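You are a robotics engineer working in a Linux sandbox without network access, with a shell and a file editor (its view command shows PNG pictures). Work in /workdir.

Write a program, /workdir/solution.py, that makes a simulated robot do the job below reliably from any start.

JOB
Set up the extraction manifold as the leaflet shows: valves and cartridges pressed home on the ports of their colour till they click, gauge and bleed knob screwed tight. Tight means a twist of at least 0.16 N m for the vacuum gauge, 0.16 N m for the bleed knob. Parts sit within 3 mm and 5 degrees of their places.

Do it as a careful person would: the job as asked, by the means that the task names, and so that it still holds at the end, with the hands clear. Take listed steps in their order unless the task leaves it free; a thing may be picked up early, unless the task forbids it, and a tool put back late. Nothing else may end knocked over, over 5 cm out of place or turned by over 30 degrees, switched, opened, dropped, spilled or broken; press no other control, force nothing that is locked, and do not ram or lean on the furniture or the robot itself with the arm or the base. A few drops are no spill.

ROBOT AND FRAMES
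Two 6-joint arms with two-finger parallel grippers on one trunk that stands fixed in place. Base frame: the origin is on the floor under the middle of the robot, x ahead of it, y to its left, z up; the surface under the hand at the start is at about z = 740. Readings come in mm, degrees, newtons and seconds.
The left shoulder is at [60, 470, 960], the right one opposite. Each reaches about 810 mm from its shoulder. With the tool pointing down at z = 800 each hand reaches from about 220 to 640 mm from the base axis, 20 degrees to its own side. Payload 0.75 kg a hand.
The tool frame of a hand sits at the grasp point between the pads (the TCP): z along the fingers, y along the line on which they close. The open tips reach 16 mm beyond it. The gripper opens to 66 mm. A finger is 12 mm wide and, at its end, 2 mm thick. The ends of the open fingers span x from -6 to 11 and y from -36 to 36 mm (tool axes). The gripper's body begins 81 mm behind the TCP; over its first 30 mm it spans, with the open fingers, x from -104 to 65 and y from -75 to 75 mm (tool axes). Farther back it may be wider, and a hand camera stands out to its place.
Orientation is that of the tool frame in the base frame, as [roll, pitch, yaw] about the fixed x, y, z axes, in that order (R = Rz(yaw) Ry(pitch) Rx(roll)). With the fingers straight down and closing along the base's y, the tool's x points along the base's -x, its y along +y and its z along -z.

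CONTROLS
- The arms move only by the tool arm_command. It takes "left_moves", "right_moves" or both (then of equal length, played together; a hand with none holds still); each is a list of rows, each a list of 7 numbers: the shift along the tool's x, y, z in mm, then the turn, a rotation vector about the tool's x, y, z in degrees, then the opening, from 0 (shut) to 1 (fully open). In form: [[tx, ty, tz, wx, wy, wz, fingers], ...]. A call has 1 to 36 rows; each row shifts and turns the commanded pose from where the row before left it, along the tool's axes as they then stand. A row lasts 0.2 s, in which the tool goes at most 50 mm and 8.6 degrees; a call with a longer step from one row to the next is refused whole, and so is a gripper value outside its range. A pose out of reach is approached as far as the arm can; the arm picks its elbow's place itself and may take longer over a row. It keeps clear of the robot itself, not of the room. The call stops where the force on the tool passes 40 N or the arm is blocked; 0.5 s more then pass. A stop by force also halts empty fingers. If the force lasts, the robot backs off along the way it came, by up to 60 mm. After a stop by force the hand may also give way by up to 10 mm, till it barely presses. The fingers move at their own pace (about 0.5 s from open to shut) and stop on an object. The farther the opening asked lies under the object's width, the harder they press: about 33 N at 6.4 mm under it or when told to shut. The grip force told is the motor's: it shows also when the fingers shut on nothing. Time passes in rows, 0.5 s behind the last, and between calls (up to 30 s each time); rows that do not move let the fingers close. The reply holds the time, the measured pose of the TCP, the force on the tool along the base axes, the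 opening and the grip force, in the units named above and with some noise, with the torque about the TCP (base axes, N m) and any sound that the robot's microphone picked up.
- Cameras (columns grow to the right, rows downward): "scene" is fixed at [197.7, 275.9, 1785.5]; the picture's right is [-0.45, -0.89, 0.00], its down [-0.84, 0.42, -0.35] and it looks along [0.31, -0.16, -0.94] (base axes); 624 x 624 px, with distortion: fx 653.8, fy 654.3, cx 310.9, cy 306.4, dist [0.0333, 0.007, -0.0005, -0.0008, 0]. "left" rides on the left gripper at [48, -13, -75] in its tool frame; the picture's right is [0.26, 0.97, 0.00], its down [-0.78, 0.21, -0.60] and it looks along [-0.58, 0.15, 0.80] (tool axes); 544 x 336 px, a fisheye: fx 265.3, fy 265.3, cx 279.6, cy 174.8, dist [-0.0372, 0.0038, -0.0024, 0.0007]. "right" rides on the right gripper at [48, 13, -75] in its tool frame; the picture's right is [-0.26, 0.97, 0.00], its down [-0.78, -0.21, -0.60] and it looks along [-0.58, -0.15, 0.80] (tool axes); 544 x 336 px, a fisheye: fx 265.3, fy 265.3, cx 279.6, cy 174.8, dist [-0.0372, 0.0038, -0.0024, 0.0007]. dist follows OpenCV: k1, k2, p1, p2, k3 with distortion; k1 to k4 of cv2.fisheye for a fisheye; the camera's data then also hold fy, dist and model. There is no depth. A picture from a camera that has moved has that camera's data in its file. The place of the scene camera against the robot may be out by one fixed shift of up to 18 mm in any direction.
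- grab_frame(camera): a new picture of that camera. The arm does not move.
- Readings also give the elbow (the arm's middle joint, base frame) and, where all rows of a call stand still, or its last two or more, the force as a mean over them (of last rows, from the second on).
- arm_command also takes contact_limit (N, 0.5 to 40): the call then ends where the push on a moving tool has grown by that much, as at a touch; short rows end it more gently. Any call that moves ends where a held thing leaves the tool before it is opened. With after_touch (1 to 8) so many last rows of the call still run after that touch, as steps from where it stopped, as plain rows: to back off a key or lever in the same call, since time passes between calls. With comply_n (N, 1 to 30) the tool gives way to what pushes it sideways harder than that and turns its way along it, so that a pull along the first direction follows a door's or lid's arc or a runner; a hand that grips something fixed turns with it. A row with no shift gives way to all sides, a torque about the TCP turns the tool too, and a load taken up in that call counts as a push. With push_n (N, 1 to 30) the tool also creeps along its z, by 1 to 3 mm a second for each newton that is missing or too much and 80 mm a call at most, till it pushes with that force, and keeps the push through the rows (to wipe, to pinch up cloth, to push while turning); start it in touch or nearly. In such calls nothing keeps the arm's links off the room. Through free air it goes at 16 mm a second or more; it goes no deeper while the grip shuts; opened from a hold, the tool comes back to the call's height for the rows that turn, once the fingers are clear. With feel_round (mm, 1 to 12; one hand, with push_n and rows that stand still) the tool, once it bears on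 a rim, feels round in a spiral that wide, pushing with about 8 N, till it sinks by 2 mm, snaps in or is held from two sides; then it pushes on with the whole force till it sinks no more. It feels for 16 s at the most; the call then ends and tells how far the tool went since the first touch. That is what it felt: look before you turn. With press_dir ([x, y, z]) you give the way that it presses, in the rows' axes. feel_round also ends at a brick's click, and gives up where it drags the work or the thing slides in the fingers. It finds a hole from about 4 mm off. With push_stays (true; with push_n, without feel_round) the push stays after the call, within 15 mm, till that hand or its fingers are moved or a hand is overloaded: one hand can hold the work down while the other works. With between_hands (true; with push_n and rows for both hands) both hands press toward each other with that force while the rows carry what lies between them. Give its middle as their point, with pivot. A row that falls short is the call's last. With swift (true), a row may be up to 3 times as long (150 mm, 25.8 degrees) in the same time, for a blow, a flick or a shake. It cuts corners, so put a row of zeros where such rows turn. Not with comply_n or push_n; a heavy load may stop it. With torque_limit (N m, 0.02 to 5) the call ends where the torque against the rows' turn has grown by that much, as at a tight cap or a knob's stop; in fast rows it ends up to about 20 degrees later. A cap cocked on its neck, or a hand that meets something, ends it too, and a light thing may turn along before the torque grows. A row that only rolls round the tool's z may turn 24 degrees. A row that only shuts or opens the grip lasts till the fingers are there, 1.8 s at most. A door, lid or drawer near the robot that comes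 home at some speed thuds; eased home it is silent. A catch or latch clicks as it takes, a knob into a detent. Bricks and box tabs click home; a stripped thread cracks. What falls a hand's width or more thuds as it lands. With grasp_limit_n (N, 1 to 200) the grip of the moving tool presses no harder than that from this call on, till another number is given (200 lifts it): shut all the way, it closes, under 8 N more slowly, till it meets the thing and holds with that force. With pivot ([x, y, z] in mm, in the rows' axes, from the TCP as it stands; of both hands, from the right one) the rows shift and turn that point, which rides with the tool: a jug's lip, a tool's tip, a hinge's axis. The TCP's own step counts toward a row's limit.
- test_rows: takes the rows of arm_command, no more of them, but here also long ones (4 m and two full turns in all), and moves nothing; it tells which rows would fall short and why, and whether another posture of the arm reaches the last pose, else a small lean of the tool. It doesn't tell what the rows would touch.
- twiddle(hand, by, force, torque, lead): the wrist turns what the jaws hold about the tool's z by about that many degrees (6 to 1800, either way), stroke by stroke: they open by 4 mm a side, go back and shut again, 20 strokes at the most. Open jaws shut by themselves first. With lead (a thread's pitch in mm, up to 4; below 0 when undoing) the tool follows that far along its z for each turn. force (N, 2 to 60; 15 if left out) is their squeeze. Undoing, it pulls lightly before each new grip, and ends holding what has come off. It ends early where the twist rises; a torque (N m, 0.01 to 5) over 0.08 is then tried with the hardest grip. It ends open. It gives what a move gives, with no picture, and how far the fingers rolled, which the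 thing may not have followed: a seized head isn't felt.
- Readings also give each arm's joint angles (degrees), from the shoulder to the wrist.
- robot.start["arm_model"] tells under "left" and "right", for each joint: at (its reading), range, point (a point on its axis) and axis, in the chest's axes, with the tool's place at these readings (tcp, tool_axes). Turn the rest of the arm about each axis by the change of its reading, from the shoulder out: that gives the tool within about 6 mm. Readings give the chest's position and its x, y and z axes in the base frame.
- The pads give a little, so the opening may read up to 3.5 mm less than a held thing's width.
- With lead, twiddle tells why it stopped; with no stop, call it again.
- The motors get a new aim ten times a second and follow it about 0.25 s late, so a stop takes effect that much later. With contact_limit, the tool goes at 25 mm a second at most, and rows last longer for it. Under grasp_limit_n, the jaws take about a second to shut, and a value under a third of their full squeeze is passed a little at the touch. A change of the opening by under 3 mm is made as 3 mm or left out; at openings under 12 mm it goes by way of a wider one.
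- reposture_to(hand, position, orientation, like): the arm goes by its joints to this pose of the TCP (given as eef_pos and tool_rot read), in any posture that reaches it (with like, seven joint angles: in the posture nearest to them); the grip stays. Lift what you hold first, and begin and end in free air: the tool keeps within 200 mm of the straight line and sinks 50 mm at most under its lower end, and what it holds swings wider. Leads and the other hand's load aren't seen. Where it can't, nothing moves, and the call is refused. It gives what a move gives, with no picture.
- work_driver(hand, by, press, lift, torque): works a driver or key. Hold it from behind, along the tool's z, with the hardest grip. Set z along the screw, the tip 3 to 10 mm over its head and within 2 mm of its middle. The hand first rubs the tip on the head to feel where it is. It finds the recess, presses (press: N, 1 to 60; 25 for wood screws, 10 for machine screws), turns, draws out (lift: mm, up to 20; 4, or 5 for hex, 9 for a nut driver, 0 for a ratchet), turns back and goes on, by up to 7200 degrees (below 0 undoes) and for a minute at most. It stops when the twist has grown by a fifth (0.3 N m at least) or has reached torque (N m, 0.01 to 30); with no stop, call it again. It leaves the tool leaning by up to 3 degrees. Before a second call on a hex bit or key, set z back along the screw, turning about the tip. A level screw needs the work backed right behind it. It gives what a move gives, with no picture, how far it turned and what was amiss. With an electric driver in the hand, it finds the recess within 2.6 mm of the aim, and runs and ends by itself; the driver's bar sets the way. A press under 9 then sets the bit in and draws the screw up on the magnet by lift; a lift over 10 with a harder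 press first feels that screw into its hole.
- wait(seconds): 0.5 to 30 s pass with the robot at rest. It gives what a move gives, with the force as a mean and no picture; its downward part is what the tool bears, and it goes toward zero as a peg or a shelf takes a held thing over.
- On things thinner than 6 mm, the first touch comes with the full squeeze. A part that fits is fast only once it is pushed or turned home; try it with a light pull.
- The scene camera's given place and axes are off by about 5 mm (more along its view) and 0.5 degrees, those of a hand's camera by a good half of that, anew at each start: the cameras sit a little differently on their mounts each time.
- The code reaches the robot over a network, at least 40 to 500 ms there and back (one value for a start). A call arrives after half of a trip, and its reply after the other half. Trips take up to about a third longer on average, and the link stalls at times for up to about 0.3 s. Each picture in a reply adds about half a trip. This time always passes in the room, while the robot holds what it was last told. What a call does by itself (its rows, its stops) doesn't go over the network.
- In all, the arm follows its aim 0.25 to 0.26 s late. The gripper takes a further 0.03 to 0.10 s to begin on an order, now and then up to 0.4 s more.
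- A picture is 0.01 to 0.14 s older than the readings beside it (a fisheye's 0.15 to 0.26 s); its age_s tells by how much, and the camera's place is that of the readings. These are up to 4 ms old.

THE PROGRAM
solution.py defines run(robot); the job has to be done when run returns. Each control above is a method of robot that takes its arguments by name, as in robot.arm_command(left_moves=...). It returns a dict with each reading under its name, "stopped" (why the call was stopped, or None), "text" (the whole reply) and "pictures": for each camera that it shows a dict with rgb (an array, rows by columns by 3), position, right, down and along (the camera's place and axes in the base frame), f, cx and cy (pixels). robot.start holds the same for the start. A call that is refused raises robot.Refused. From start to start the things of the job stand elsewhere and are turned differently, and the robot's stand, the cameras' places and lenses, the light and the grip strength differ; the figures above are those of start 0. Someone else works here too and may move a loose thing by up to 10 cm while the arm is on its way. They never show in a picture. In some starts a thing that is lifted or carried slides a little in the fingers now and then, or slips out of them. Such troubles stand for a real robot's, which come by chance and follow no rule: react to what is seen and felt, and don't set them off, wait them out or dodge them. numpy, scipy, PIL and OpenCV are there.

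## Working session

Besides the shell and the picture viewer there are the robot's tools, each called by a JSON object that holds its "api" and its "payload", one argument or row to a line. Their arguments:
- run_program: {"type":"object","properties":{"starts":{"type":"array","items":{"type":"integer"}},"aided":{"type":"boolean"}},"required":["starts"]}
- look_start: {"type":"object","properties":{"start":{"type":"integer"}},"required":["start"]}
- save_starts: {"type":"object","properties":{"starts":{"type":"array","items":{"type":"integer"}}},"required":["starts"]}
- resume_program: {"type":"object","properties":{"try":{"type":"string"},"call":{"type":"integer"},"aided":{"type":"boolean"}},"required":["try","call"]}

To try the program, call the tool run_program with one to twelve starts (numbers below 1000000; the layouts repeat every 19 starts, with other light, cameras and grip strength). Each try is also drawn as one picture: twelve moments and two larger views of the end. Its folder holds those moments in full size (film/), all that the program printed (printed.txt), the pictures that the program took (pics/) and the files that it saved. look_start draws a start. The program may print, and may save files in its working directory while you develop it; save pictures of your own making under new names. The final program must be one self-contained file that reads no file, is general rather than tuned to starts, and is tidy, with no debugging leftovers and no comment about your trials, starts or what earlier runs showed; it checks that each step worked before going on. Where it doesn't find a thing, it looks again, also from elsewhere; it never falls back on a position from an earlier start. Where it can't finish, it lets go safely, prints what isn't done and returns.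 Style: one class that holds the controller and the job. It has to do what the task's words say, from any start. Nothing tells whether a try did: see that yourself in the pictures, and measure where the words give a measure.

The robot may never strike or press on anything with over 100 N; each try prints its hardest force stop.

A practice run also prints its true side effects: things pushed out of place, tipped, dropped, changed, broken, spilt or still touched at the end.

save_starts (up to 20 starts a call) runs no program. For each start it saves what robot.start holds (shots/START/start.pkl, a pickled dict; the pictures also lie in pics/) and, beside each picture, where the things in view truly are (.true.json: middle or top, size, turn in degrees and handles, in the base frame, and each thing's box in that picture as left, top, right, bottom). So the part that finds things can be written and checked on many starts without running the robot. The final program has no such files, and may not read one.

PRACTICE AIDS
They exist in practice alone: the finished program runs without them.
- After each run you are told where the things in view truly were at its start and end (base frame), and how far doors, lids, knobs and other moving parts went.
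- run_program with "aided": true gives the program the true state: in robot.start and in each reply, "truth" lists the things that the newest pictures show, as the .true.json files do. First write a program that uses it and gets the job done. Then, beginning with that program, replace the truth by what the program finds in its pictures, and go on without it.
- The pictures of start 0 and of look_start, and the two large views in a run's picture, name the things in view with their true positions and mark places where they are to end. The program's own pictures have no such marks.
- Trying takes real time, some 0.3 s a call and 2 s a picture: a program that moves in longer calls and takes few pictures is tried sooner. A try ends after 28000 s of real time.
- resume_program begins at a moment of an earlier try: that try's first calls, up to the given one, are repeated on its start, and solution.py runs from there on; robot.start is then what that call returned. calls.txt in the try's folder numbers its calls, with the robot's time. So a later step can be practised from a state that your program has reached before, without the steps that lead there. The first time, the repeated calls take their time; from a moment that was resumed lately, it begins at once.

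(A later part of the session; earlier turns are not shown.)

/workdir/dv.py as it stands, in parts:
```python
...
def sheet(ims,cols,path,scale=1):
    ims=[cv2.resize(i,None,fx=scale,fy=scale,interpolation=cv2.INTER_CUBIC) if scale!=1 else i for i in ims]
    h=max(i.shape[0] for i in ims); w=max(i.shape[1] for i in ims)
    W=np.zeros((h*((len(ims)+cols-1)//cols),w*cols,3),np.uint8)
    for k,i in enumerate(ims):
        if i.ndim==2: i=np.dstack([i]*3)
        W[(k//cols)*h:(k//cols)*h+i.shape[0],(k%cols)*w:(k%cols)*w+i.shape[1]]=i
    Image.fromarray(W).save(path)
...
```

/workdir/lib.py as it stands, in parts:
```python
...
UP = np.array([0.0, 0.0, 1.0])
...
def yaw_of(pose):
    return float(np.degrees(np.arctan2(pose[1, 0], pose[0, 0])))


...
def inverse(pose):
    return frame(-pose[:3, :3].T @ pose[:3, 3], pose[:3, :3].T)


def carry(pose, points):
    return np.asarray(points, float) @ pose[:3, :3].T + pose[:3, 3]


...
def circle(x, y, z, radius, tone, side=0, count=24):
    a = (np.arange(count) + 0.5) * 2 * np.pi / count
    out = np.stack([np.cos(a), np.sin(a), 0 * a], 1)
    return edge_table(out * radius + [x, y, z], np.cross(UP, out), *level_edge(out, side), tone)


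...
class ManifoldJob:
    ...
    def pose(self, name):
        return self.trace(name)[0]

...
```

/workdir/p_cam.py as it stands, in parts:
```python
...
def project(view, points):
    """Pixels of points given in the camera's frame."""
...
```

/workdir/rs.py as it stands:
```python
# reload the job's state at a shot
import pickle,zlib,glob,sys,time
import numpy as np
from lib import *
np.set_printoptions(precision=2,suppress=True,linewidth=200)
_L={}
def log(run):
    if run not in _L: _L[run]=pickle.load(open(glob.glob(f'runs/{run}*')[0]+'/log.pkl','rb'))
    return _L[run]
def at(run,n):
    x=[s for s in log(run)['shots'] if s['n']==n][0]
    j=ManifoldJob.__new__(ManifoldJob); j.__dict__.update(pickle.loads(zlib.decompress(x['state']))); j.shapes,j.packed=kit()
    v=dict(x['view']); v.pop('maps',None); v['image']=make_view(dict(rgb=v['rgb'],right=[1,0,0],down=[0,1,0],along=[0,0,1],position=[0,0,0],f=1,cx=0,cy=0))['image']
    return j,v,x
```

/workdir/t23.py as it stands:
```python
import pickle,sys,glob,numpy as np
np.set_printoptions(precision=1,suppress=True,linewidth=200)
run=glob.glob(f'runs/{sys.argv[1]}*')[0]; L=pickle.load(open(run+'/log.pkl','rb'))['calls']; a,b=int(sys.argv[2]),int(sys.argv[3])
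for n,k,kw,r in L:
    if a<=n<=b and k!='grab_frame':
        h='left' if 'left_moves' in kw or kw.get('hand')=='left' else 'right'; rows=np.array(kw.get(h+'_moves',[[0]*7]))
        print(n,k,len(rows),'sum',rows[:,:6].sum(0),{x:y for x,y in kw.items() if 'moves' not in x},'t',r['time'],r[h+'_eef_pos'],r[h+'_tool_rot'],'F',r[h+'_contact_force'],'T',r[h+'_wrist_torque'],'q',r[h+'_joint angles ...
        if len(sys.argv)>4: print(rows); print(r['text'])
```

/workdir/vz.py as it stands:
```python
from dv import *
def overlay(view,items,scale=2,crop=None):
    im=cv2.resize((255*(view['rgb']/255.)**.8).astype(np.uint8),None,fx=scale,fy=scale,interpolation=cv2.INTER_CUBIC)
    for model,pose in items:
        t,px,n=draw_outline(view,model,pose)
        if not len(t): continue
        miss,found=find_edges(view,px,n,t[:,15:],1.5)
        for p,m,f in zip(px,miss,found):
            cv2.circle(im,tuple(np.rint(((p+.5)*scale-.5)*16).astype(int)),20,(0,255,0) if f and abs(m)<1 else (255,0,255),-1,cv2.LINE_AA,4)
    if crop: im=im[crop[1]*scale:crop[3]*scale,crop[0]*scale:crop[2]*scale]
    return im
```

```bash
cd /workdir && python3 t23.py 033_start1 98 110 | cut -c1-250;  grep -v '^$' runs/033_start1/printed.txt | awk '/plan gauge/{f=1} f' | grep -vE 'twist|tank: ok' | cut -c1-200 | head -60; python3 show.py 033_start2 22 35 s=3 crop=150,40,400,240 c=2
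```

```text
98 arm_command 30 sum [-1.7 -2.2  0.3  0.8  1.1 -0.2] {'grasp_limit_n': 10} t 386.7 [506.9, -82.6, 809.1] [179.2, 26.2, -163.6] F [-9.0, -9.9, 0.6] T [0.21, -0.07, 0.17] q [44.7, 43.7, 0.0, 75.9, -18.5, 38.2, 40.4] 25.7 None
99 arm_command 30 sum [-1.5 -2.3  0.3  0.7  1.2 -0.3] {'grasp_limit_n': 10} t 394.2 [506.6, -82.7, 809.4] [179.2, 26.2, -163.6] F [-7.8, -9.4, -0.3] T [0.19, -0.09, 0.24] q [44.7, 43.6, 0.0, 75.9, -18.6, 38.3, 40.5] 25.7 None
101 arm_command 30 sum [-1.6 -2.2  0.6  0.7  1.2 -0.3] {'grasp_limit_n': 17} t 402.2 [507.0, -82.6, 809.6] [179.4, 26.6, -163.2] F [-9.0, -10.8, 2.0] T [0.24, -0.02, 0.31] q [44.8, 43.5, 0.0, 76.1, -19.0, 37.8, 40.5] 25.4 None
102 arm_command 30 sum [-1.4 -2.3  0.5  0.7  1.3 -0.1] {'grasp_limit_n': 17} t 409.5 [508.1, -82.2, 809.3] [179.2, 26.4, -163.5] F [-7.4, -8.4, 1.9] T [0.12, -0.07, 0.31] q [44.7, 43.7, 0.0, 75.7, -18.5, 38.1, 40.3] 25.4 None
103 arm_command 30 sum [-1.1 -2.3  0.2  0.7  1.3 -0.2] {'grasp_limit_n': 17} t 410.5 [508.1, -82.2, 809.4] [178.9, 26.4, -164.3] F [0.5, -0.6, -1.1] T [0.16, -0.13, 0.02] q [44.7, 43.7, 0.0, 75.7, -18.8, 38.2, 41.2] 33.4 stopped in row 1 (right hand)
104 arm_command 30 sum [ 4.8 -1.4  7.4  1.1  2.1 -1. ] {'grasp_limit_n': 17} t 417.7 [505.7, -83.0, 806.3] [179.8, 26.0, -162.4] F [-10.0, -10.2, 2.1] T [0.27, -0.07, 0.26] q [44.8, 43.8, 0.0, 76.0, -18.7, 38.2, 39.7] 25.4 None
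106 arm_command 30 sum [-2.4 -2.1 -0.4  0.7  1.   0.1] {'grasp_limit_n': 24} t 425.7 [507.3, -82.3, 807.6] [179.7, 26.3, -162.7] F [-7.3, -9.4, 0.7] T [0.28, -0.09, 0.33] q [44.8, 43.9, 0.0, 75.7, -18.9, 38.1, 39.9] 25.2 None
107 arm_command 30 sum [-1.6 -2.2 -0.3  0.7  1.2  0. ] {'grasp_limit_n': 24} t 433.2 [506.1, -82.8, 807.9] [179.3, 26.1, -163.2] F [-10.7, -11.3, 2.6] T [0.18, -0.03, 0.32] q [44.8, 43.7, 0.0, 76.0, -18.4, 38.1, 40.1] 25.2 None
108 arm_command 30 sum [-2.  -2.1  0.1  0.8  1.1 -0.1] {'grasp_limit_n': 24} t 440.4 [507.2, -82.2, 809.1] [179.5, 26.2, -163.2] F [-10.3, -10.8, 1.3] T [0.26, -0.11, 0.31] q [44.8, 43.8, 0.0, 75.6, -18.7, 38.4, 40.3] 25.2 None
109 arm_command 30 sum [-1.3 -2.3  0.2  0.7  1.2 -0.1] {'grasp_limit_n': 24} t 441.4 [507.3, -82.3, 809.0] [179.2, 26.2, -163.7] F [-1.0, -0.5, -0.2] T [0.15, -0.13, 0.07] q [44.7, 43.8, 0.0, 75.6, -18.6, 38.4, 40.6] 33.1 stopped in row 1 (right hand
plan gauge {'at': 23.0, 'width': 44.0, 'weight': 0.6, 'lean': 36.0, 'spare': 9.0, 'hover': 14.0, 'entry': 4.5, 'push': 5.0, 'from': 30.0, 'to': 45.0, 'score': 10.7}
  [126] right gauge: ok 1.00/50/s1 [ 0.2 -1.4  0.1] [-0. -0. -0.] 
  [128] right gauge: ok 1.00/50/s0 [-0.3 -0.3  0.4] [-0. -0.  0.] 
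  [130] right gauge: ok 0.84/42/s2 0.84/42/s1 [ 0.  -0.1  0.7] [-0.  0.  0.] 
  [132] right gauge: ok 0.66/33/s1 0.74/37/s2 [-0.   0.1 -0.3] [ 0. -0. -0.] 
  [134] right gauge: ok 0.30/13/s0 0.73/32/s1 [0.4 0.9 1.1] [ 1.1 -1.5 -0.5] true [642.0, -138.0, 757.0] yaw -60.0 tilt 0 z [740.0, 774.0] est-true [3.7 1.6 0.6]
  [136] right gauge: ok 0.73/32/s0 0.66/29/s0 [-0.1 -0.   0. ] [-0.   0.   0.3] true [642.0, -137.0, 774.0] yaw -60.0 tilt 0 z [757.0, 791.0] est-true [3.5 1.1 0.7]
  [138] right gauge: ok 0.20/9/s0 0.77/34/s1 [-0.6 -0.8 -1.3] [-1.8  1.3  0.4] true [559.0, -86.0, 885.0] yaw -48.0 tilt 2 z [867.0, 902.0] est-true [3.3 0.3 0.3]
  [140] right gauge: ok 0.80/35/s0 0.80/35/s0 [-0.  -0.1 -0. ] [-0.1  0.1  0.2] true [572.0, -71.0, 831.0] yaw -48.0 tilt 1 z [814.0, 848.0] est-true [3.7 0.5 1.4]
  [142] right gauge: ok 0.80/35/s0 0.80/35/s0 [0. 0. 0.] [-0.   0.   0.1] true [572.0, -70.0, 822.0] yaw -48.0 tilt 1 z [806.0, 839.0] est-true [3.1 0.3 1.4]
  [156] right gauge: ok 0.80/35/s0 0.77/34/s0 [-0. -0.  0.] [-0.   0.1  0.1] true [572.0, -71.0, 818.0] yaw -48.0 tilt 0 z [801.0, 834.0] est-true [4.  0.7 0.7]
  [158] right gauge: ok 0.77/33/s0 0.77/33/s0 [-0.  0.  0.] [-0.   0.   0.1] true [570.0, -72.0, 817.0] yaw -48.0 tilt 1 z [801.0, 834.0] est-true [3.4 0.2 1.5]
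  [171] right gauge: ok 0.81/35/s0 0.79/34/s0 [-0. -0. -0.] [-0.  0.  0.] true [572.0, -72.0, 818.0] yaw -48.0 tilt 1 z [801.0, 834.0] est-true [3.6 0.5 0.6]
  [173] right gauge: ok 0.81/35/s0 0.79/34/s0 [-0. -0. -0.] [-0.  0. -0.] true [571.0, -71.0, 819.0] yaw -48.0 tilt 1 z [803.0, 836.0] est-true [3.9 0.5 1. ]
  [188] right gauge: ok 0.81/35/s0 0.81/35/s0 [-0. -0.  0.] [-0.  0. -0.] true [574.0, -69.0, 818.0] yaw -48.0 tilt 1 z [801.0, 835.0] est-true [3.7 0.1 0.6]
  [190] right gauge: ok 0.79/34/s0 0.79/34/s0 [ 0.  0. -0.] [-0.  0.  0.] true [570.0, -71.0, 818.0] yaw -48.0 tilt 0 z [802.0, 835.0] est-true [2.9 0.9 0.8]
  [201] right gauge: ok 0.79/34/s0 0.77/34/s0 [-0. -0.  0.] [-0.  0. -0.] true [572.0, -70.0, 818.0] yaw -48.0 tilt 0 z [801.0, 834.0] est-true [3.1 0.7 0.4]
  [203] right gauge: ok 0.79/34/s0 0.80/35/s0 [-0. -0.  0.] [-0.  0.  0.] true [572.0, -72.0, 820.0] yaw -48.0 tilt 0 z [803.0, 836.0] est-true [3.  0.6 0.4]
  [214] right gauge: ok 0.75/33/s0 0.77/34/s0 [-0. -0. -0.] [-0.1  0.  -0. ] true [574.0, -71.0, 818.0] yaw -48.0 tilt 1 z [801.0, 834.0] est-true [3.1 0.4 0.6]
  [216] right gauge: ok 0.77/34/s0 0.77/34/s0 [ 0. -0. -0.] [-0.  0. -0.] true [570.0, -74.0, 820.0] yaw -48.0 tilt 0 z [803.0, 836.0] est-true [3.7 0.8 0.6]
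  [227] right gauge: ok 0.80/35/s0 0.81/35/s0 [ 0. -0. -0.] [ 0. -0.  0.] true [569.0, -74.0, 815.0] yaw -48.0 tilt 1 z [798.0, 832.0] est-true [3.3 1.  1. ]
  [229] right gauge: ok 0.79/34/s0 0.77/34/s0 [ 0.   0.  -0.1] [ 0.1 -0.1 -0. ] true [572.0, -71.0, 823.0] yaw -49.0 tilt 2 z [806.0, 841.0] est-true [3.7 0.9 1.3]
  [244] right gauge: ok 0.77/33/s0 0.77/34/s0 [ 0.  0. -0.] [ 0.1 -0.1 -0. ] true [570.0, -69.0, 818.0] yaw -48.0 tilt 1 z [801.0, 835.0] est-true [3.8 0.3 0.4]
Trouble: the gauge does not go into its place.
  [247] right gauge: ok 0.75/33/s0 0.77/34/s0 [ 0.  0. -0.] [ 0.1 -0.   0. ] true [558.0, -85.0, 891.0] yaw -48.0 tilt 1 z [874.0, 908.0] est-true [3.5 1.4 0.7]
  [249] right gauge: ok 0.66/29/s0 0.75/33/s0 [0. 0. 0.] [ 0.1 -0.  -0. ] true [571.0, -70.0, 833.0] yaw -48.0 tilt 1 z [816.0, 850.0] est-true [ 3.2 -0.3  0.6]
  [251] right gauge: ok 0.80/35/s0 0.82/36/s0 [0. 0. 0.] [ 0.  -0.1  0. ] true [571.0, -71.0, 822.0] yaw -48.0 tilt 1 z [805.0, 839.0] est-true [3.  0.8 1.6]
  [262] right gauge: ok 0.77/34/s0 0.81/35/s0 [0. 0. 0.] [ 0. -0.  0.] true [572.0, -70.0, 818.0] yaw -48.0 tilt 1 z [801.0, 835.0] est-true [3.  0.6 0.5]
  [264] right gauge: ok 0.77/34/s0 0.79/34/s0 [0. 0. 0.] [ 0. -0.  0.] true [571.0, -72.0, 819.0] yaw -48.0 tilt 1 z [802.0, 836.0] est-true [3.1 0.6 1.2]
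  [279] right gauge: ok 0.50/22/s0 0.64/28/s0 [ 0.7  0.7 -0. ] [ 1.5 -1.6 -0.3] true [569.0, -74.0, 810.0] yaw -48.0 tilt 2 z [793.0, 828.0] est-true [3.2 0.9 1.5]
  [281] right gauge: ok 0.57/25/s0 0.75/33/s0 [-0.2 -0.5  0.1] [-1.4  0.7  0.1] true [572.0, -72.0, 823.0] yaw -49.0 tilt 1 z [806.0, 840.0] est-true [2.8 1.1 1.1]
  [294] right gauge: ok 0.73/32/s0 0.73/32/s0 [ 0.  0. -0.] [-0.   0.1  0.1] true [572.0, -70.0, 817.0] yaw -49.0 tilt 1 z [801.0, 834.0] est-true [3.4 0.9 1.6]
  [296] right gauge: ok 0.82/36/s0 0.82/36/s0 [0. 0. 0.] [ 0.  -0.   0.1] true [569.0, -71.0, 820.0] yaw -49.0 tilt 1 z [803.0, 836.0] est-true [3.8 0.5 0.6]
  [311] right gauge: ok 0.80/35/s0 0.80/35/s0 [0. 0. 0.] [-0. -0.  0.] true [570.0, -70.0, 818.0] yaw -48.0 tilt 1 z [801.0, 835.0] est-true [4.2 0.3 0.8]
  [313] right gauge: ok 0.77/34/s0 0.77/34/s0 [ 0. -0. -0.] [-0. -0.  0.] true [573.0, -73.0, 821.0] yaw -49.0 tilt 1 z [804.0, 838.0] est-true [3.1 0.2 1.3]
  [324] right gauge: ok 0.66/29/s1 0.66/29/s0 [ 0.   0.  -0.1] [ 0.  -0.1 -0.1] true [568.0, -74.0, 810.0] yaw -49.0 tilt 0 z [793.0, 826.0] est-true [3.1 0.2 1.1]
  [326] right gauge: ok 0.80/35/s0 0.80/35/s0 [ 0.  0. -0.] [-0.  -0.1 -0.1] true [569.0, -73.0, 820.0] yaw -49.0 tilt 1 z [803.0, 837.0] est-true [2.6 0.3 0.8]
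  [338] right gauge: ok 0.50/22/s0 0.68/30/s0 [ 0.6  0.5 -0.1] [ 0.8 -1.4 -0.3] true [567.0, -75.0, 812.0] yaw -49.0 tilt 2 z [795.0, 829.0] est-true [3.6 0.4 1. ]
  [340] right gauge: ok 0.77/34/s0 0.77/34/s0 [0.1 0.1 0. ] [ 0.1 -0.2 -0.1] true [572.0, -70.0, 826.0] yaw -50.0 tilt 1 z [809.0, 843.0] est-true [3.7 0.4 0.7]
  [352] right gauge: ok 0.75/33/s0 0.75/33/s0 [ 0.   0.1 -0. ] [-0.   0.1  0. ] true [573.0, -70.0, 818.0] yaw -49.0 tilt 1 z [801.0, 834.0] est-true [3.7 0.2 0.7]
Trouble: the gauge does not go into its place.
  [355] right gauge: ok 0.75/33/s0 0.75/33/s0 [-0.  0. -0.] [-0.   0.1 -0. ] true [558.0, -86.0, 888.0] yaw -50.0 tilt 1 z [871.0, 905.0] est-true [4.4 0.7 0.9]
  [357] right gauge: ok 0.80/35/s0 0.82/36/s0 [0. 0. 0.] [ 0. -0. -0.] true [571.0, -73.0, 833.0] yaw -50.0 tilt 1 z [816.0, 850.0] est-true [4.2 0.9 0.7]
  [359] right gauge: ok 0.80/35/s0 0.80/35/s0 [0. 0. 0.] [ 0. -0.  0.] true [570.0, -73.0, 824.0] yaw -50.0 tilt 1 z [806.0, 841.0] est-true [4.1 0.6 0.6]
  [372] right gauge: ok 0.75/33/s0 0.75/33/s0 [-0.  0.  0.] [ 0.   0.1 -0.1] true [571.0, -72.0, 818.0] yaw -50.0 tilt 1 z [801.0, 834.0] est-true [3.8 0.3 0.6]
  [374] right gauge: ok 0.68/30/s0 0.68/30/s0 [0. 0. 0.] [ 0.  0. -0.] true [568.0, -75.0, 817.0] yaw -50.0 tilt 1 z [800.0, 834.0] est-true [3.6 0.9 1.3]
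  [386] right gauge: ok 0.70/31/s0 0.70/31/s0 [ 0.   0.  -0.1] [ 0.1 -0.1 -0. ] true [567.0, -75.0, 813.0] yaw -49.0 tilt 1 z [796.0, 829.0] est-true [3.6 0.6 0.9]
  [388] right gauge: ok 0.73/32/s0 0.73/32/s0 [ 0.   0.1 -0.1] [ 0.1 -0.  -0. ] true [569.0, -72.0, 820.0] yaw -50.0 tilt 1 z [803.0, 837.0] est-true [3.7 0.8 0.7]
  [398] right gauge: ok 0.73/32/s0 0.73/32/s0 [ 0.  0. -0.] [ 0.1 -0.  -0. ] true [570.0, -71.0, 818.0] yaw -50.0 tilt 1 z [801.0, 835.0] est-true [ 4.3 -0.   0.4]
  [400] right gauge: ok 0.75/33/s0 0.75/33/s0 [0. 0. 0.] [ 0. -0. -0.] true [569.0, -71.0, 821.0] yaw -50.0 tilt 1 z [804.0, 838.0] est-true [3.4 0.4 0.8]
  [412] right gauge: ok 0.68/30/s0 0.68/30/s0 [0. 0. 0.] [ 0. -0. -0.] true [568.0, -72.0, 818.0] yaw -50.0 tilt 1 z [801.0, 834.0] est-true [3.5 0.6 0.8]
  [414] right gauge: ok 0.70/31/s0 0.73/32/s0 [0. 0. 0.] [ 0. -0. -0.] true [569.0, -75.0, 819.0] yaw -50.0 tilt 1 z [803.0, 836.0] est-true [3.7 1.2 1.3]
  [427] right gauge: ok 0.77/34/s0 0.77/34/s0 [0. 0. 0.] [ 0.  0. -0.] true [570.0, -73.0, 818.0] yaw -50.0 tilt 1 z [801.0, 835.0] est-true [4.2 0.8 0.7]
  [429] right gauge: ok 0.77/34/s0 0.77/34/s0 [0. 0. 0.] [ 0.  0. -0.] true [568.0, -75.0, 821.0] yaw -50.0 tilt 1 z [804.0, 838.0] est-true [4.3 0.8 1. ]
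  [438] right gauge: ok 0.70/31/s0 0.70/31/s0 [0. 0. 0.] [ 0. -0. -0.] true [567.0, -76.0, 816.0] yaw -50.0 tilt 0 z [800.0, 833.0] est-true [3.9 0.6 1.5]
  [440] right gauge: ok 0.77/34/s0 0.80/35/s0 [0. 0. 0.] [ 0. -0.  0.] true [571.0, -71.0, 825.0] yaw -50.0 tilt 1 z [808.0, 842.0] est-true [3.3 0.6 0.5]
  [452] right gauge: ok 0.73/32/s0 0.73/32/s0 [-0.  0. -0.] [ 0.  0. -0.] true [572.0, -70.0, 818.0] yaw -50.0 tilt 1 z [801.0, 835.0] est-true [3.9 0.1 0.7]
Trouble: the gauge does not go into its place.
  [455] right gauge: ok 0.77/34/s0 0.82/36/s0 [-0.  0. -0.] [ 0.  0. -0.] true [559.0, -87.0, 888.0] yaw -51.0 tilt 1 z [872.0, 905.0] est-true [4.2 0.7 1.5]
  [457] right gauge: ok 0.77/34/s0 0.82/36/s0 [-0.  0.  0.] [ 0.  0. -0.] true [569.0, -72.0, 834.0] yaw -50.0 tilt 1 z [817.0, 851.0] est-true [3.8 1.2 0.7]
```

View /workdir/v/a.png

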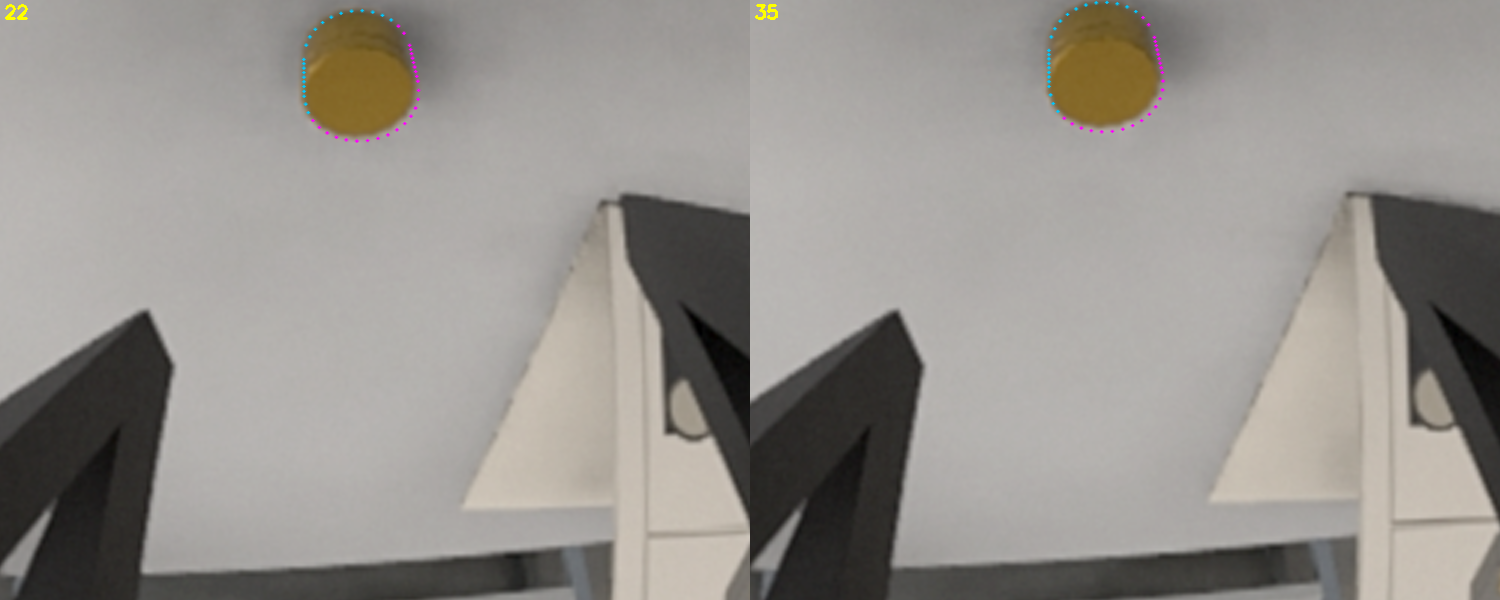

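```bash
cd /workdir && grep -v '^$' runs/033_start1/printed.txt | grep -E 'tank' | awk '/\[11[3-9]\]/{f=1} f' | cut -c1-150 | head -24; python3 show.py 033_start1 118-124 138-156 s=1.15 c=3
```

```text
  [115] right tank: ok 0.71/74/s1 0.73/77/s1 [-0.   0.2 -0. ] [ 0.  0. -0.] 
  [120] right tank: ok 0.97/144/s0 [-0.6  0.6  0. ] [0.  0.1 0. ] 
  [122] right tank: ok 0.93/100/s1 [0.1 0.6 0.5] [ 0.1  0.  -0. ] 
  [124] right tank: ok 0.83/85/s1 0.84/87/s0 [-0.4 -0.2  0.3] [-0.   0.1 -0. ] 
  [138] right tank: ok 0.94/118/s1 [-1.   0.4 -0. ] [ 0.   0.2 -0. ] 
  [140] right tank: ok 0.80/75/s0 0.81/77/s0 [ 0.2 -0.1  0.2] [-0.  0. -0.] 
  [142] right tank: ok 0.82/61/s0 0.81/60/s0 [-0.1 -0.1 -0.1] [ 0.  0. -0.] 
  [156] right tank: ok 0.90/54/s1 [ 0.3 -0.1  0.1] [-0. -0. -0.] 
  [158] right tank: ok 0.93/50/s0 [-0.1  0.1  0.1] [ 0. -0. -0.] 
  [171] right tank: ok 0.86/48/s0 0.89/50/s0 [ 0.2 -0.1  0. ] [-0. -0. -0.] 
  [173] right tank: ok 0.92/59/s0 [ 0.   0.2 -0. ] [ 0. -0. -0.] 
  [188] right tank: ok 0.88/59/s0 0.88/59/s0 [ 0.1 -0.   0.1] [-0. -0. -0.] 
  [190] right tank: ok 0.91/53/s0 [-0.1  0.1 -0.1] [ 0. -0. -0.] 
  [201] right tank: ok 0.90/53/s0 0.90/53/s0 [ 0.  0. -0.] [-0. -0. -0.] 
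  [203] right tank: ok 0.90/56/s1 [-0.2 -0.1 -0.1] [ 0. -0. -0.] 
  [214] right tank: ok 0.89/58/s0 0.89/58/s0 [0.  0.1 0.2] [0. 0. 0.] 
  [216] right tank: ok 0.69/41/s1 0.86/50/s1 [-0.3 -0.2 -0.2] [ 0.  -0.  -0.2] 
  [227] right tank: ok 0.54/25/s1 0.89/41/s1 [0.6 0.5 0.3] [-0.  -0.   0.1] 
  [229] right tank: ok 0.79/61/s0 0.82/63/s0 [-0.  -0.3 -0. ] [ 0. -0.  0.] 
  [244] right tank: ok 0.88/52/s0 0.86/51/s0 [ 0.2 -0.1 -0. ] [-0. -0. -0.] 
  [247] right tank: ok 0.96/171/s3 [-1.3  0.9  0.6] [0.2 0.2 0.2] 
  [249] right tank: ok 0.83/78/s2 0.83/78/s0 [-0.2 -0.8 -0.4] [-0.1 -0.  -0. ] 
  [251] right tank: ok 0.82/59/s1 0.82/59/s1 [0.3 0.  0.3] [ 0.  0. -0.] 
  [262] right tank: ok 0.88/53/s0 0.88/53/s0 [ 0.2  0.  -0. ] [ 0. -0. -0.] 
```

View /workdir/v/a.png

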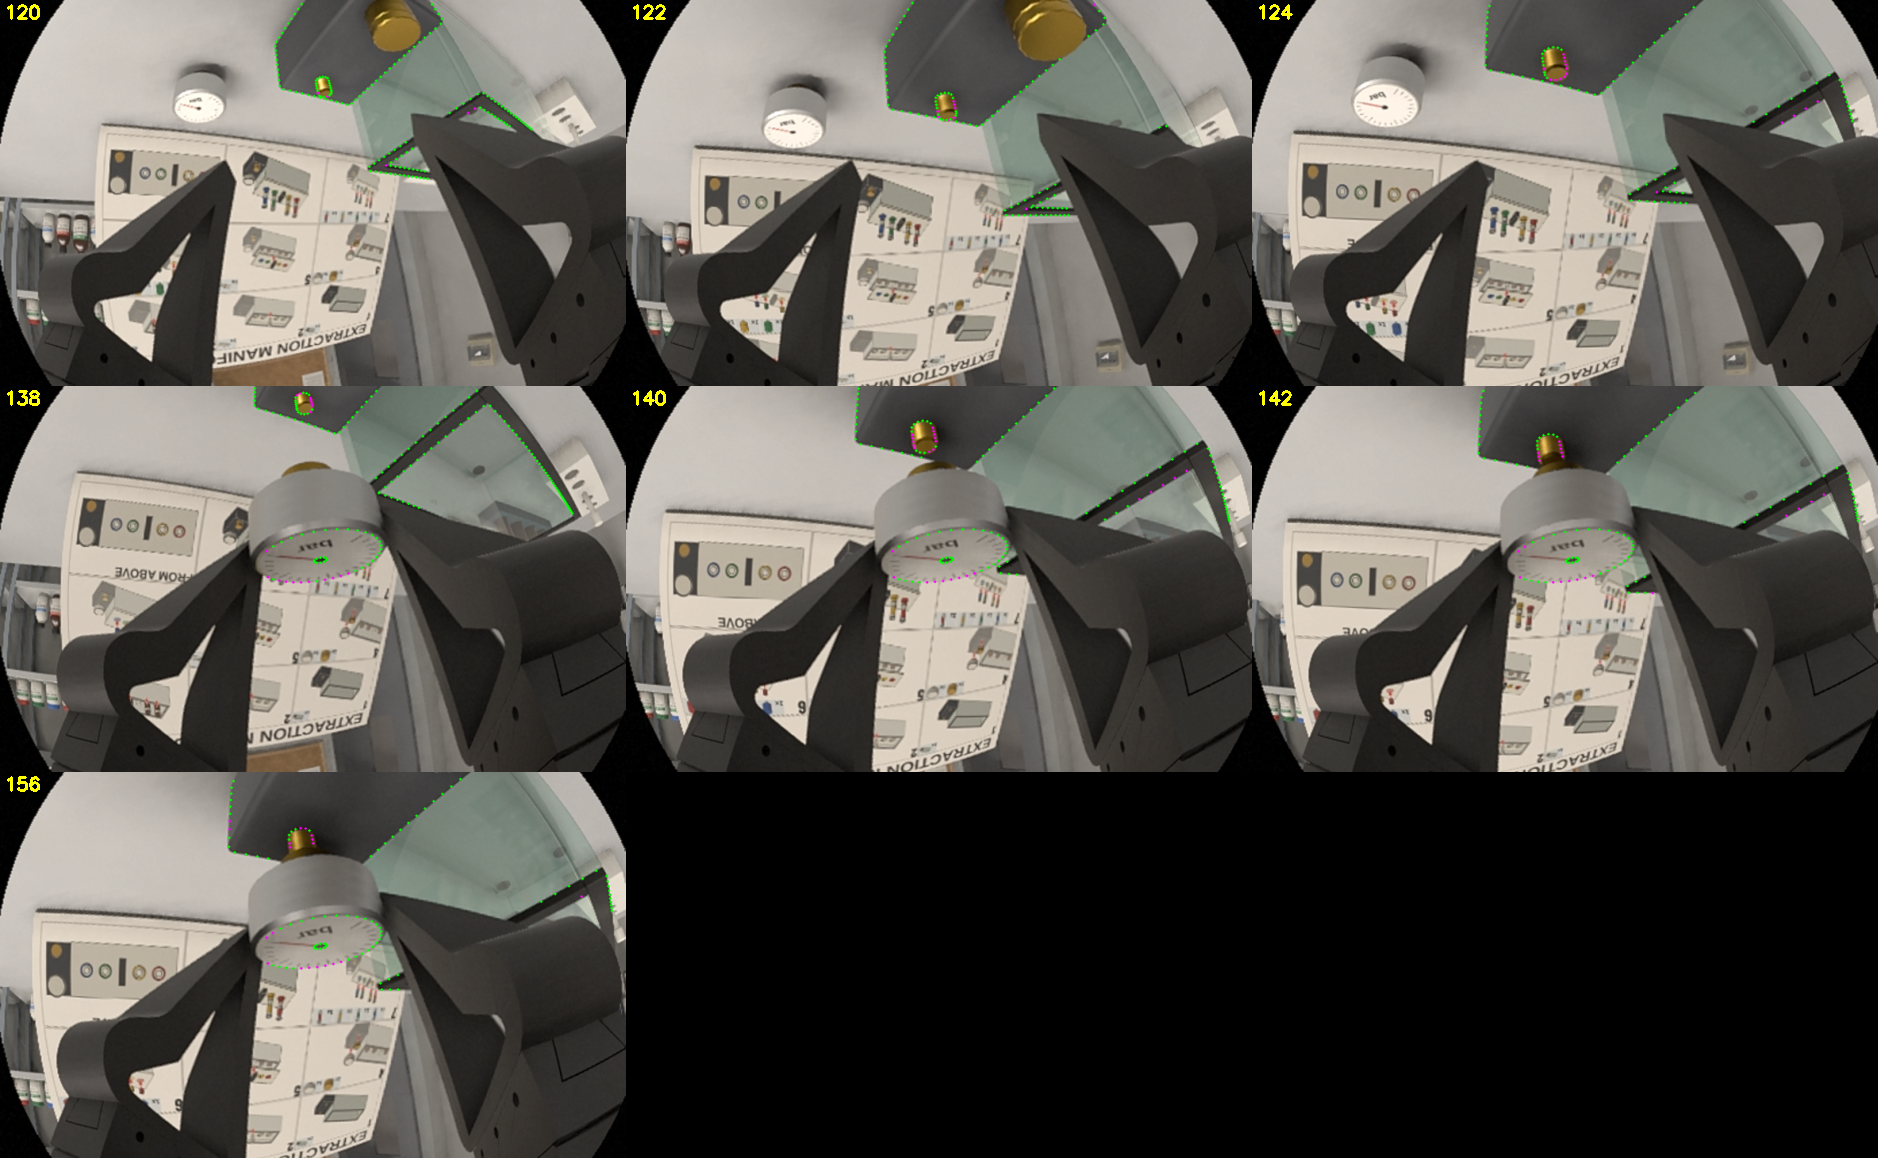

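```bash
cd /workdir && cat > t33.py <<'E'
from rs import *
for n in (132,134,136,138,140,142,156,158,171,279,281,324,338,455,457,459):
    try: j,v,x=at('033_start1',n)
    except IndexError: continue
    g=j.pose('gauge'); t=j.pose('tank'); tr=[a for a in x['truth'] if a['name']=='vacuum gauge'][0]; tt=[a for a in x['truth'] if 'tank' in a['name']]
    print(n,'foot-stud',g[:3,3]-carry(t,(143.5,33,60)),'tilt',np.degrees(g[:2,2]),'stud',carry(t,(143.5,33,60)),'tank',t[:3,3],round(yaw_of(t),2),tr['centre'],tr['tilt'],tt and (tt[0]['centre'],tt[0]['yaw']), 'in hand',j.nodes['gauge']['local'][:3,3])
E
python3 t33.py; python3 show.py 033_start1 134 138 156 279 s=3 crop=180,20,380,220 c=4
```

```text
132 foot-stud [ 70.74 -66.15 -60.36] tilt [-0.01  0.01] stud [575.81 -70.65 800.47] tank [540.51  72.16 740.12] -89.06 [642.0, -139.0, 757.0] 0 [] in hand [ 646.54 -136.8   740.11]
134 foot-stud [ 69.89 -66.18 -60.43] tilt [ 0.13 -0.06] stud [575.78 -70.73 800.49] tank [540.49  72.08 740.13] -89.06 [642.0, -138.0, 757.0] 0 [] in hand [19.95 -0.72 30.64]
136 foot-stud [ 70.12 -64.82 -42.28] tilt [-1.24 -1.25] stud [575.77 -70.73 800.48] tank [540.46  72.07 740.13] -89.05 [642.0, -137.0, 774.0] 0 [] in hand [18.69 -0.16 30.25]
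138 foot-stud [-13.16 -14.76  69.6 ] tilt [-0.08  0.43] stud [575.77 -70.74 800.48] tank [540.47  72.06 740.13] -89.05 [559.0, -86.0, 885.0] 2 [] in hand [18.75 -0.14 30.19]
140 foot-stud [-0.01  0.16 15.41] tilt [-0.01  0.16] stud [575.75 -70.67 800.49] tank [540.43  72.13 740.13] -89.05 [572.0, -71.0, 831.0] 1 [] in hand [20.29 -0.24 30.68]
142 foot-stud [-0.69  0.95  6.37] tilt [ 0.05 -0.02] stud [575.76 -70.63 800.51] tank [540.49  72.17 740.14] -89.06 [572.0, -70.0, 822.0] 1 [] in hand [20.33 -0.25 30.63]
156 foot-stud [0.35 0.26 1.66] tilt [-0.33  0.22] stud [575.73 -70.66 800.51] tank [540.48  72.14 740.13] -89.07 [572.0, -71.0, 818.0] 0 [] in hand [20.33 -0.26 30.64]
158 foot-stud [-2.44 -1.18  1.44] tilt [0.42 0.32] stud [575.74 -70.67 800.52] tank [540.49  72.13 740.14] -89.07 [570.0, -72.0, 817.0] 1 [] in hand [20.33 -0.24 30.57]
171 foot-stud [-0.02 -0.92  1.63] tilt [-0.37  0.19] stud [575.73 -70.66 800.52] tank [540.49  72.14 740.14] -89.08 [572.0, -72.0, 818.0] 1 [] in hand [20.33 -0.24 30.55]
279 foot-stud [-3.61 -3.06 -5.62] tilt [0.65 0.54] stud [575.37 -70.52 800.61] tank [540.35  72.32 740.16] -89.16 [569.0, -74.0, 810.0] 2 [] in hand [20.23 -0.24 30.66]
281 foot-stud [-0.6  -0.26  6.89] tilt [-0.03  0.2 ] stud [575.38 -70.51 800.62] tank [540.37  72.33 740.17] -89.16 [572.0, -72.0, 823.0] 1 [] in hand [19.45 -0.24 31.26]
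324 foot-stud [-3.74 -2.65 -5.93] tilt [0.81 0.77] stud [574.62 -71.39 800.62] tank [540.66  71.69 740.17] -89.58 [568.0, -74.0, 810.0] 0 [] in hand [19.79 -0.51 30.96]
338 foot-stud [-4.29 -3.67 -3.99] tilt [0.23 0.88] stud [574.59 -71.42 800.63] tank [540.73  71.69 740.17] -89.62 [567.0, -75.0, 812.0] 2 [] in hand [19.8  -0.55 31.13]
455 foot-stud [-10.85 -14.31  72.34] tilt [0.08 0.26] stud [574.06 -72.04 800.66] tank [540.78  71.2  740.18] -89.85 [559.0, -87.0, 888.0] 1 [] in hand [18.73 -0.55 32.08]
457 foot-stud [-1.23  1.29 17.52] tilt [-0.27 -0.13] stud [574.08 -72.04 800.65] tank [540.78  71.2  740.18] -89.84 [569.0, -72.0, 834.0] 1 [] in hand [18.74 -0.55 32.1 ]
459 foot-stud [-0.55 -0.76  4.79] tilt [-0.02  0.35] stud [574.   -72.13 800.65] tank [540.7   71.11 740.18] -89.84 [570.0, -74.0, 821.0] 1 [] in hand [18.73 -0.54 32.1 ]
```

View /workdir/v/a.png

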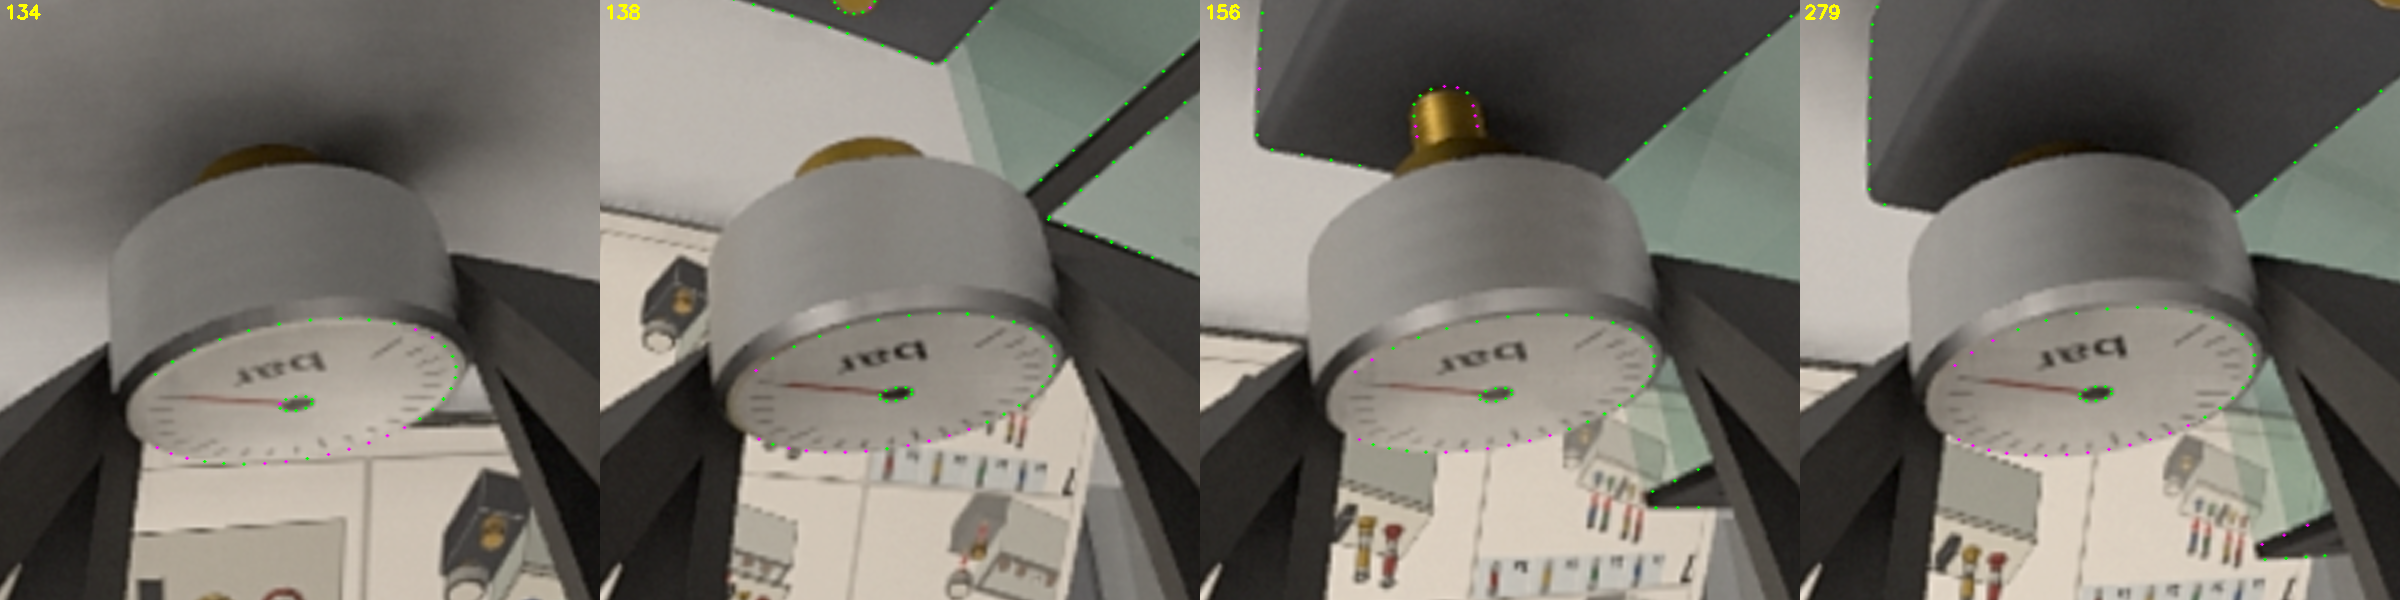

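```bash
cd /workdir && cat > t34.py <<'E'
from rs import *
from dv import sheet
ims=[]
def ring(v,pose,z,r,col,im,k,o):
    a=np.linspace(0,2*np.pi,60,endpoint=False); P=np.c_[r*np.cos(a),r*np.sin(a),0*a+z]
    for p in project(v,carry(inverse(v['pose'])@pose,P)): cv2.circle(im,tuple(np.rint(((p-o+.5)*k-.5)*16).astype(int)),20,col,-1,cv2.LINE_AA,4)
for run in ('033_start1','032'):
  ns=[x['n'] for x in log(run)['shots'] if any(i[0]=='gauge' for i in x['items'])]; print(ns)
  for n in ns[1:4]+ns[-1:]:
    j,v,x=at(run,n); v['pose']=j.pose(v['camera']); g=j.pose('gauge')
    c=project(v,carry(inverse(v['pose'])@g,UP*18)); d=np.linalg.norm((g-v['pose'])[:3,3]); h=int(265*34/d*1.1); k=480/(2*h); o=np.rint(c-h).astype(int)
    pad=np.pad(v['rgb'],((200,200),(200,200),(0,0))); im=cv2.resize(pad[200+o[1]:200+o[1]+2*h,200+o[0]:200+o[0]+2*h],(480,480),interpolation=cv2.INTER_CUBIC)
    for z,r,col in ((33,19.3,(0,255,0)),(33,22,(255,0,255)),(10,22,(0,255,255)),(0,10,(255,0,0))): ring(v,g,z,r,col,im,k,o)
    ims.append(im)
sheet(ims,4,'v/a.png')
E
python3 t34.py
```

```text
[13, 126, 128, 130, 132, 134, 136, 138, 140, 142, 156, 158, 171, 173, 188, 190, 201, 203, 214, 216, 227, 229, 244, 247, 249, 251, 262, 264, 279, 281, 294, 296, 311, 313, 324, 326, 338, 340, 352, 355, 357, 359, 372, 374, 386, 388, 398, 400, 412, 414, 427, 429, 438, 440, 452, 455, 457, 459, 468, 472, 477, 482, 487, 492, 497, 502, 507, 509, 514, 519, 524, 529, 534, 539]
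[367, 369, 371, 373, 378, 380, 382, 384, 386, 394, 398, 403, 408, 413, 418, 423, 428, 433, 438]
```

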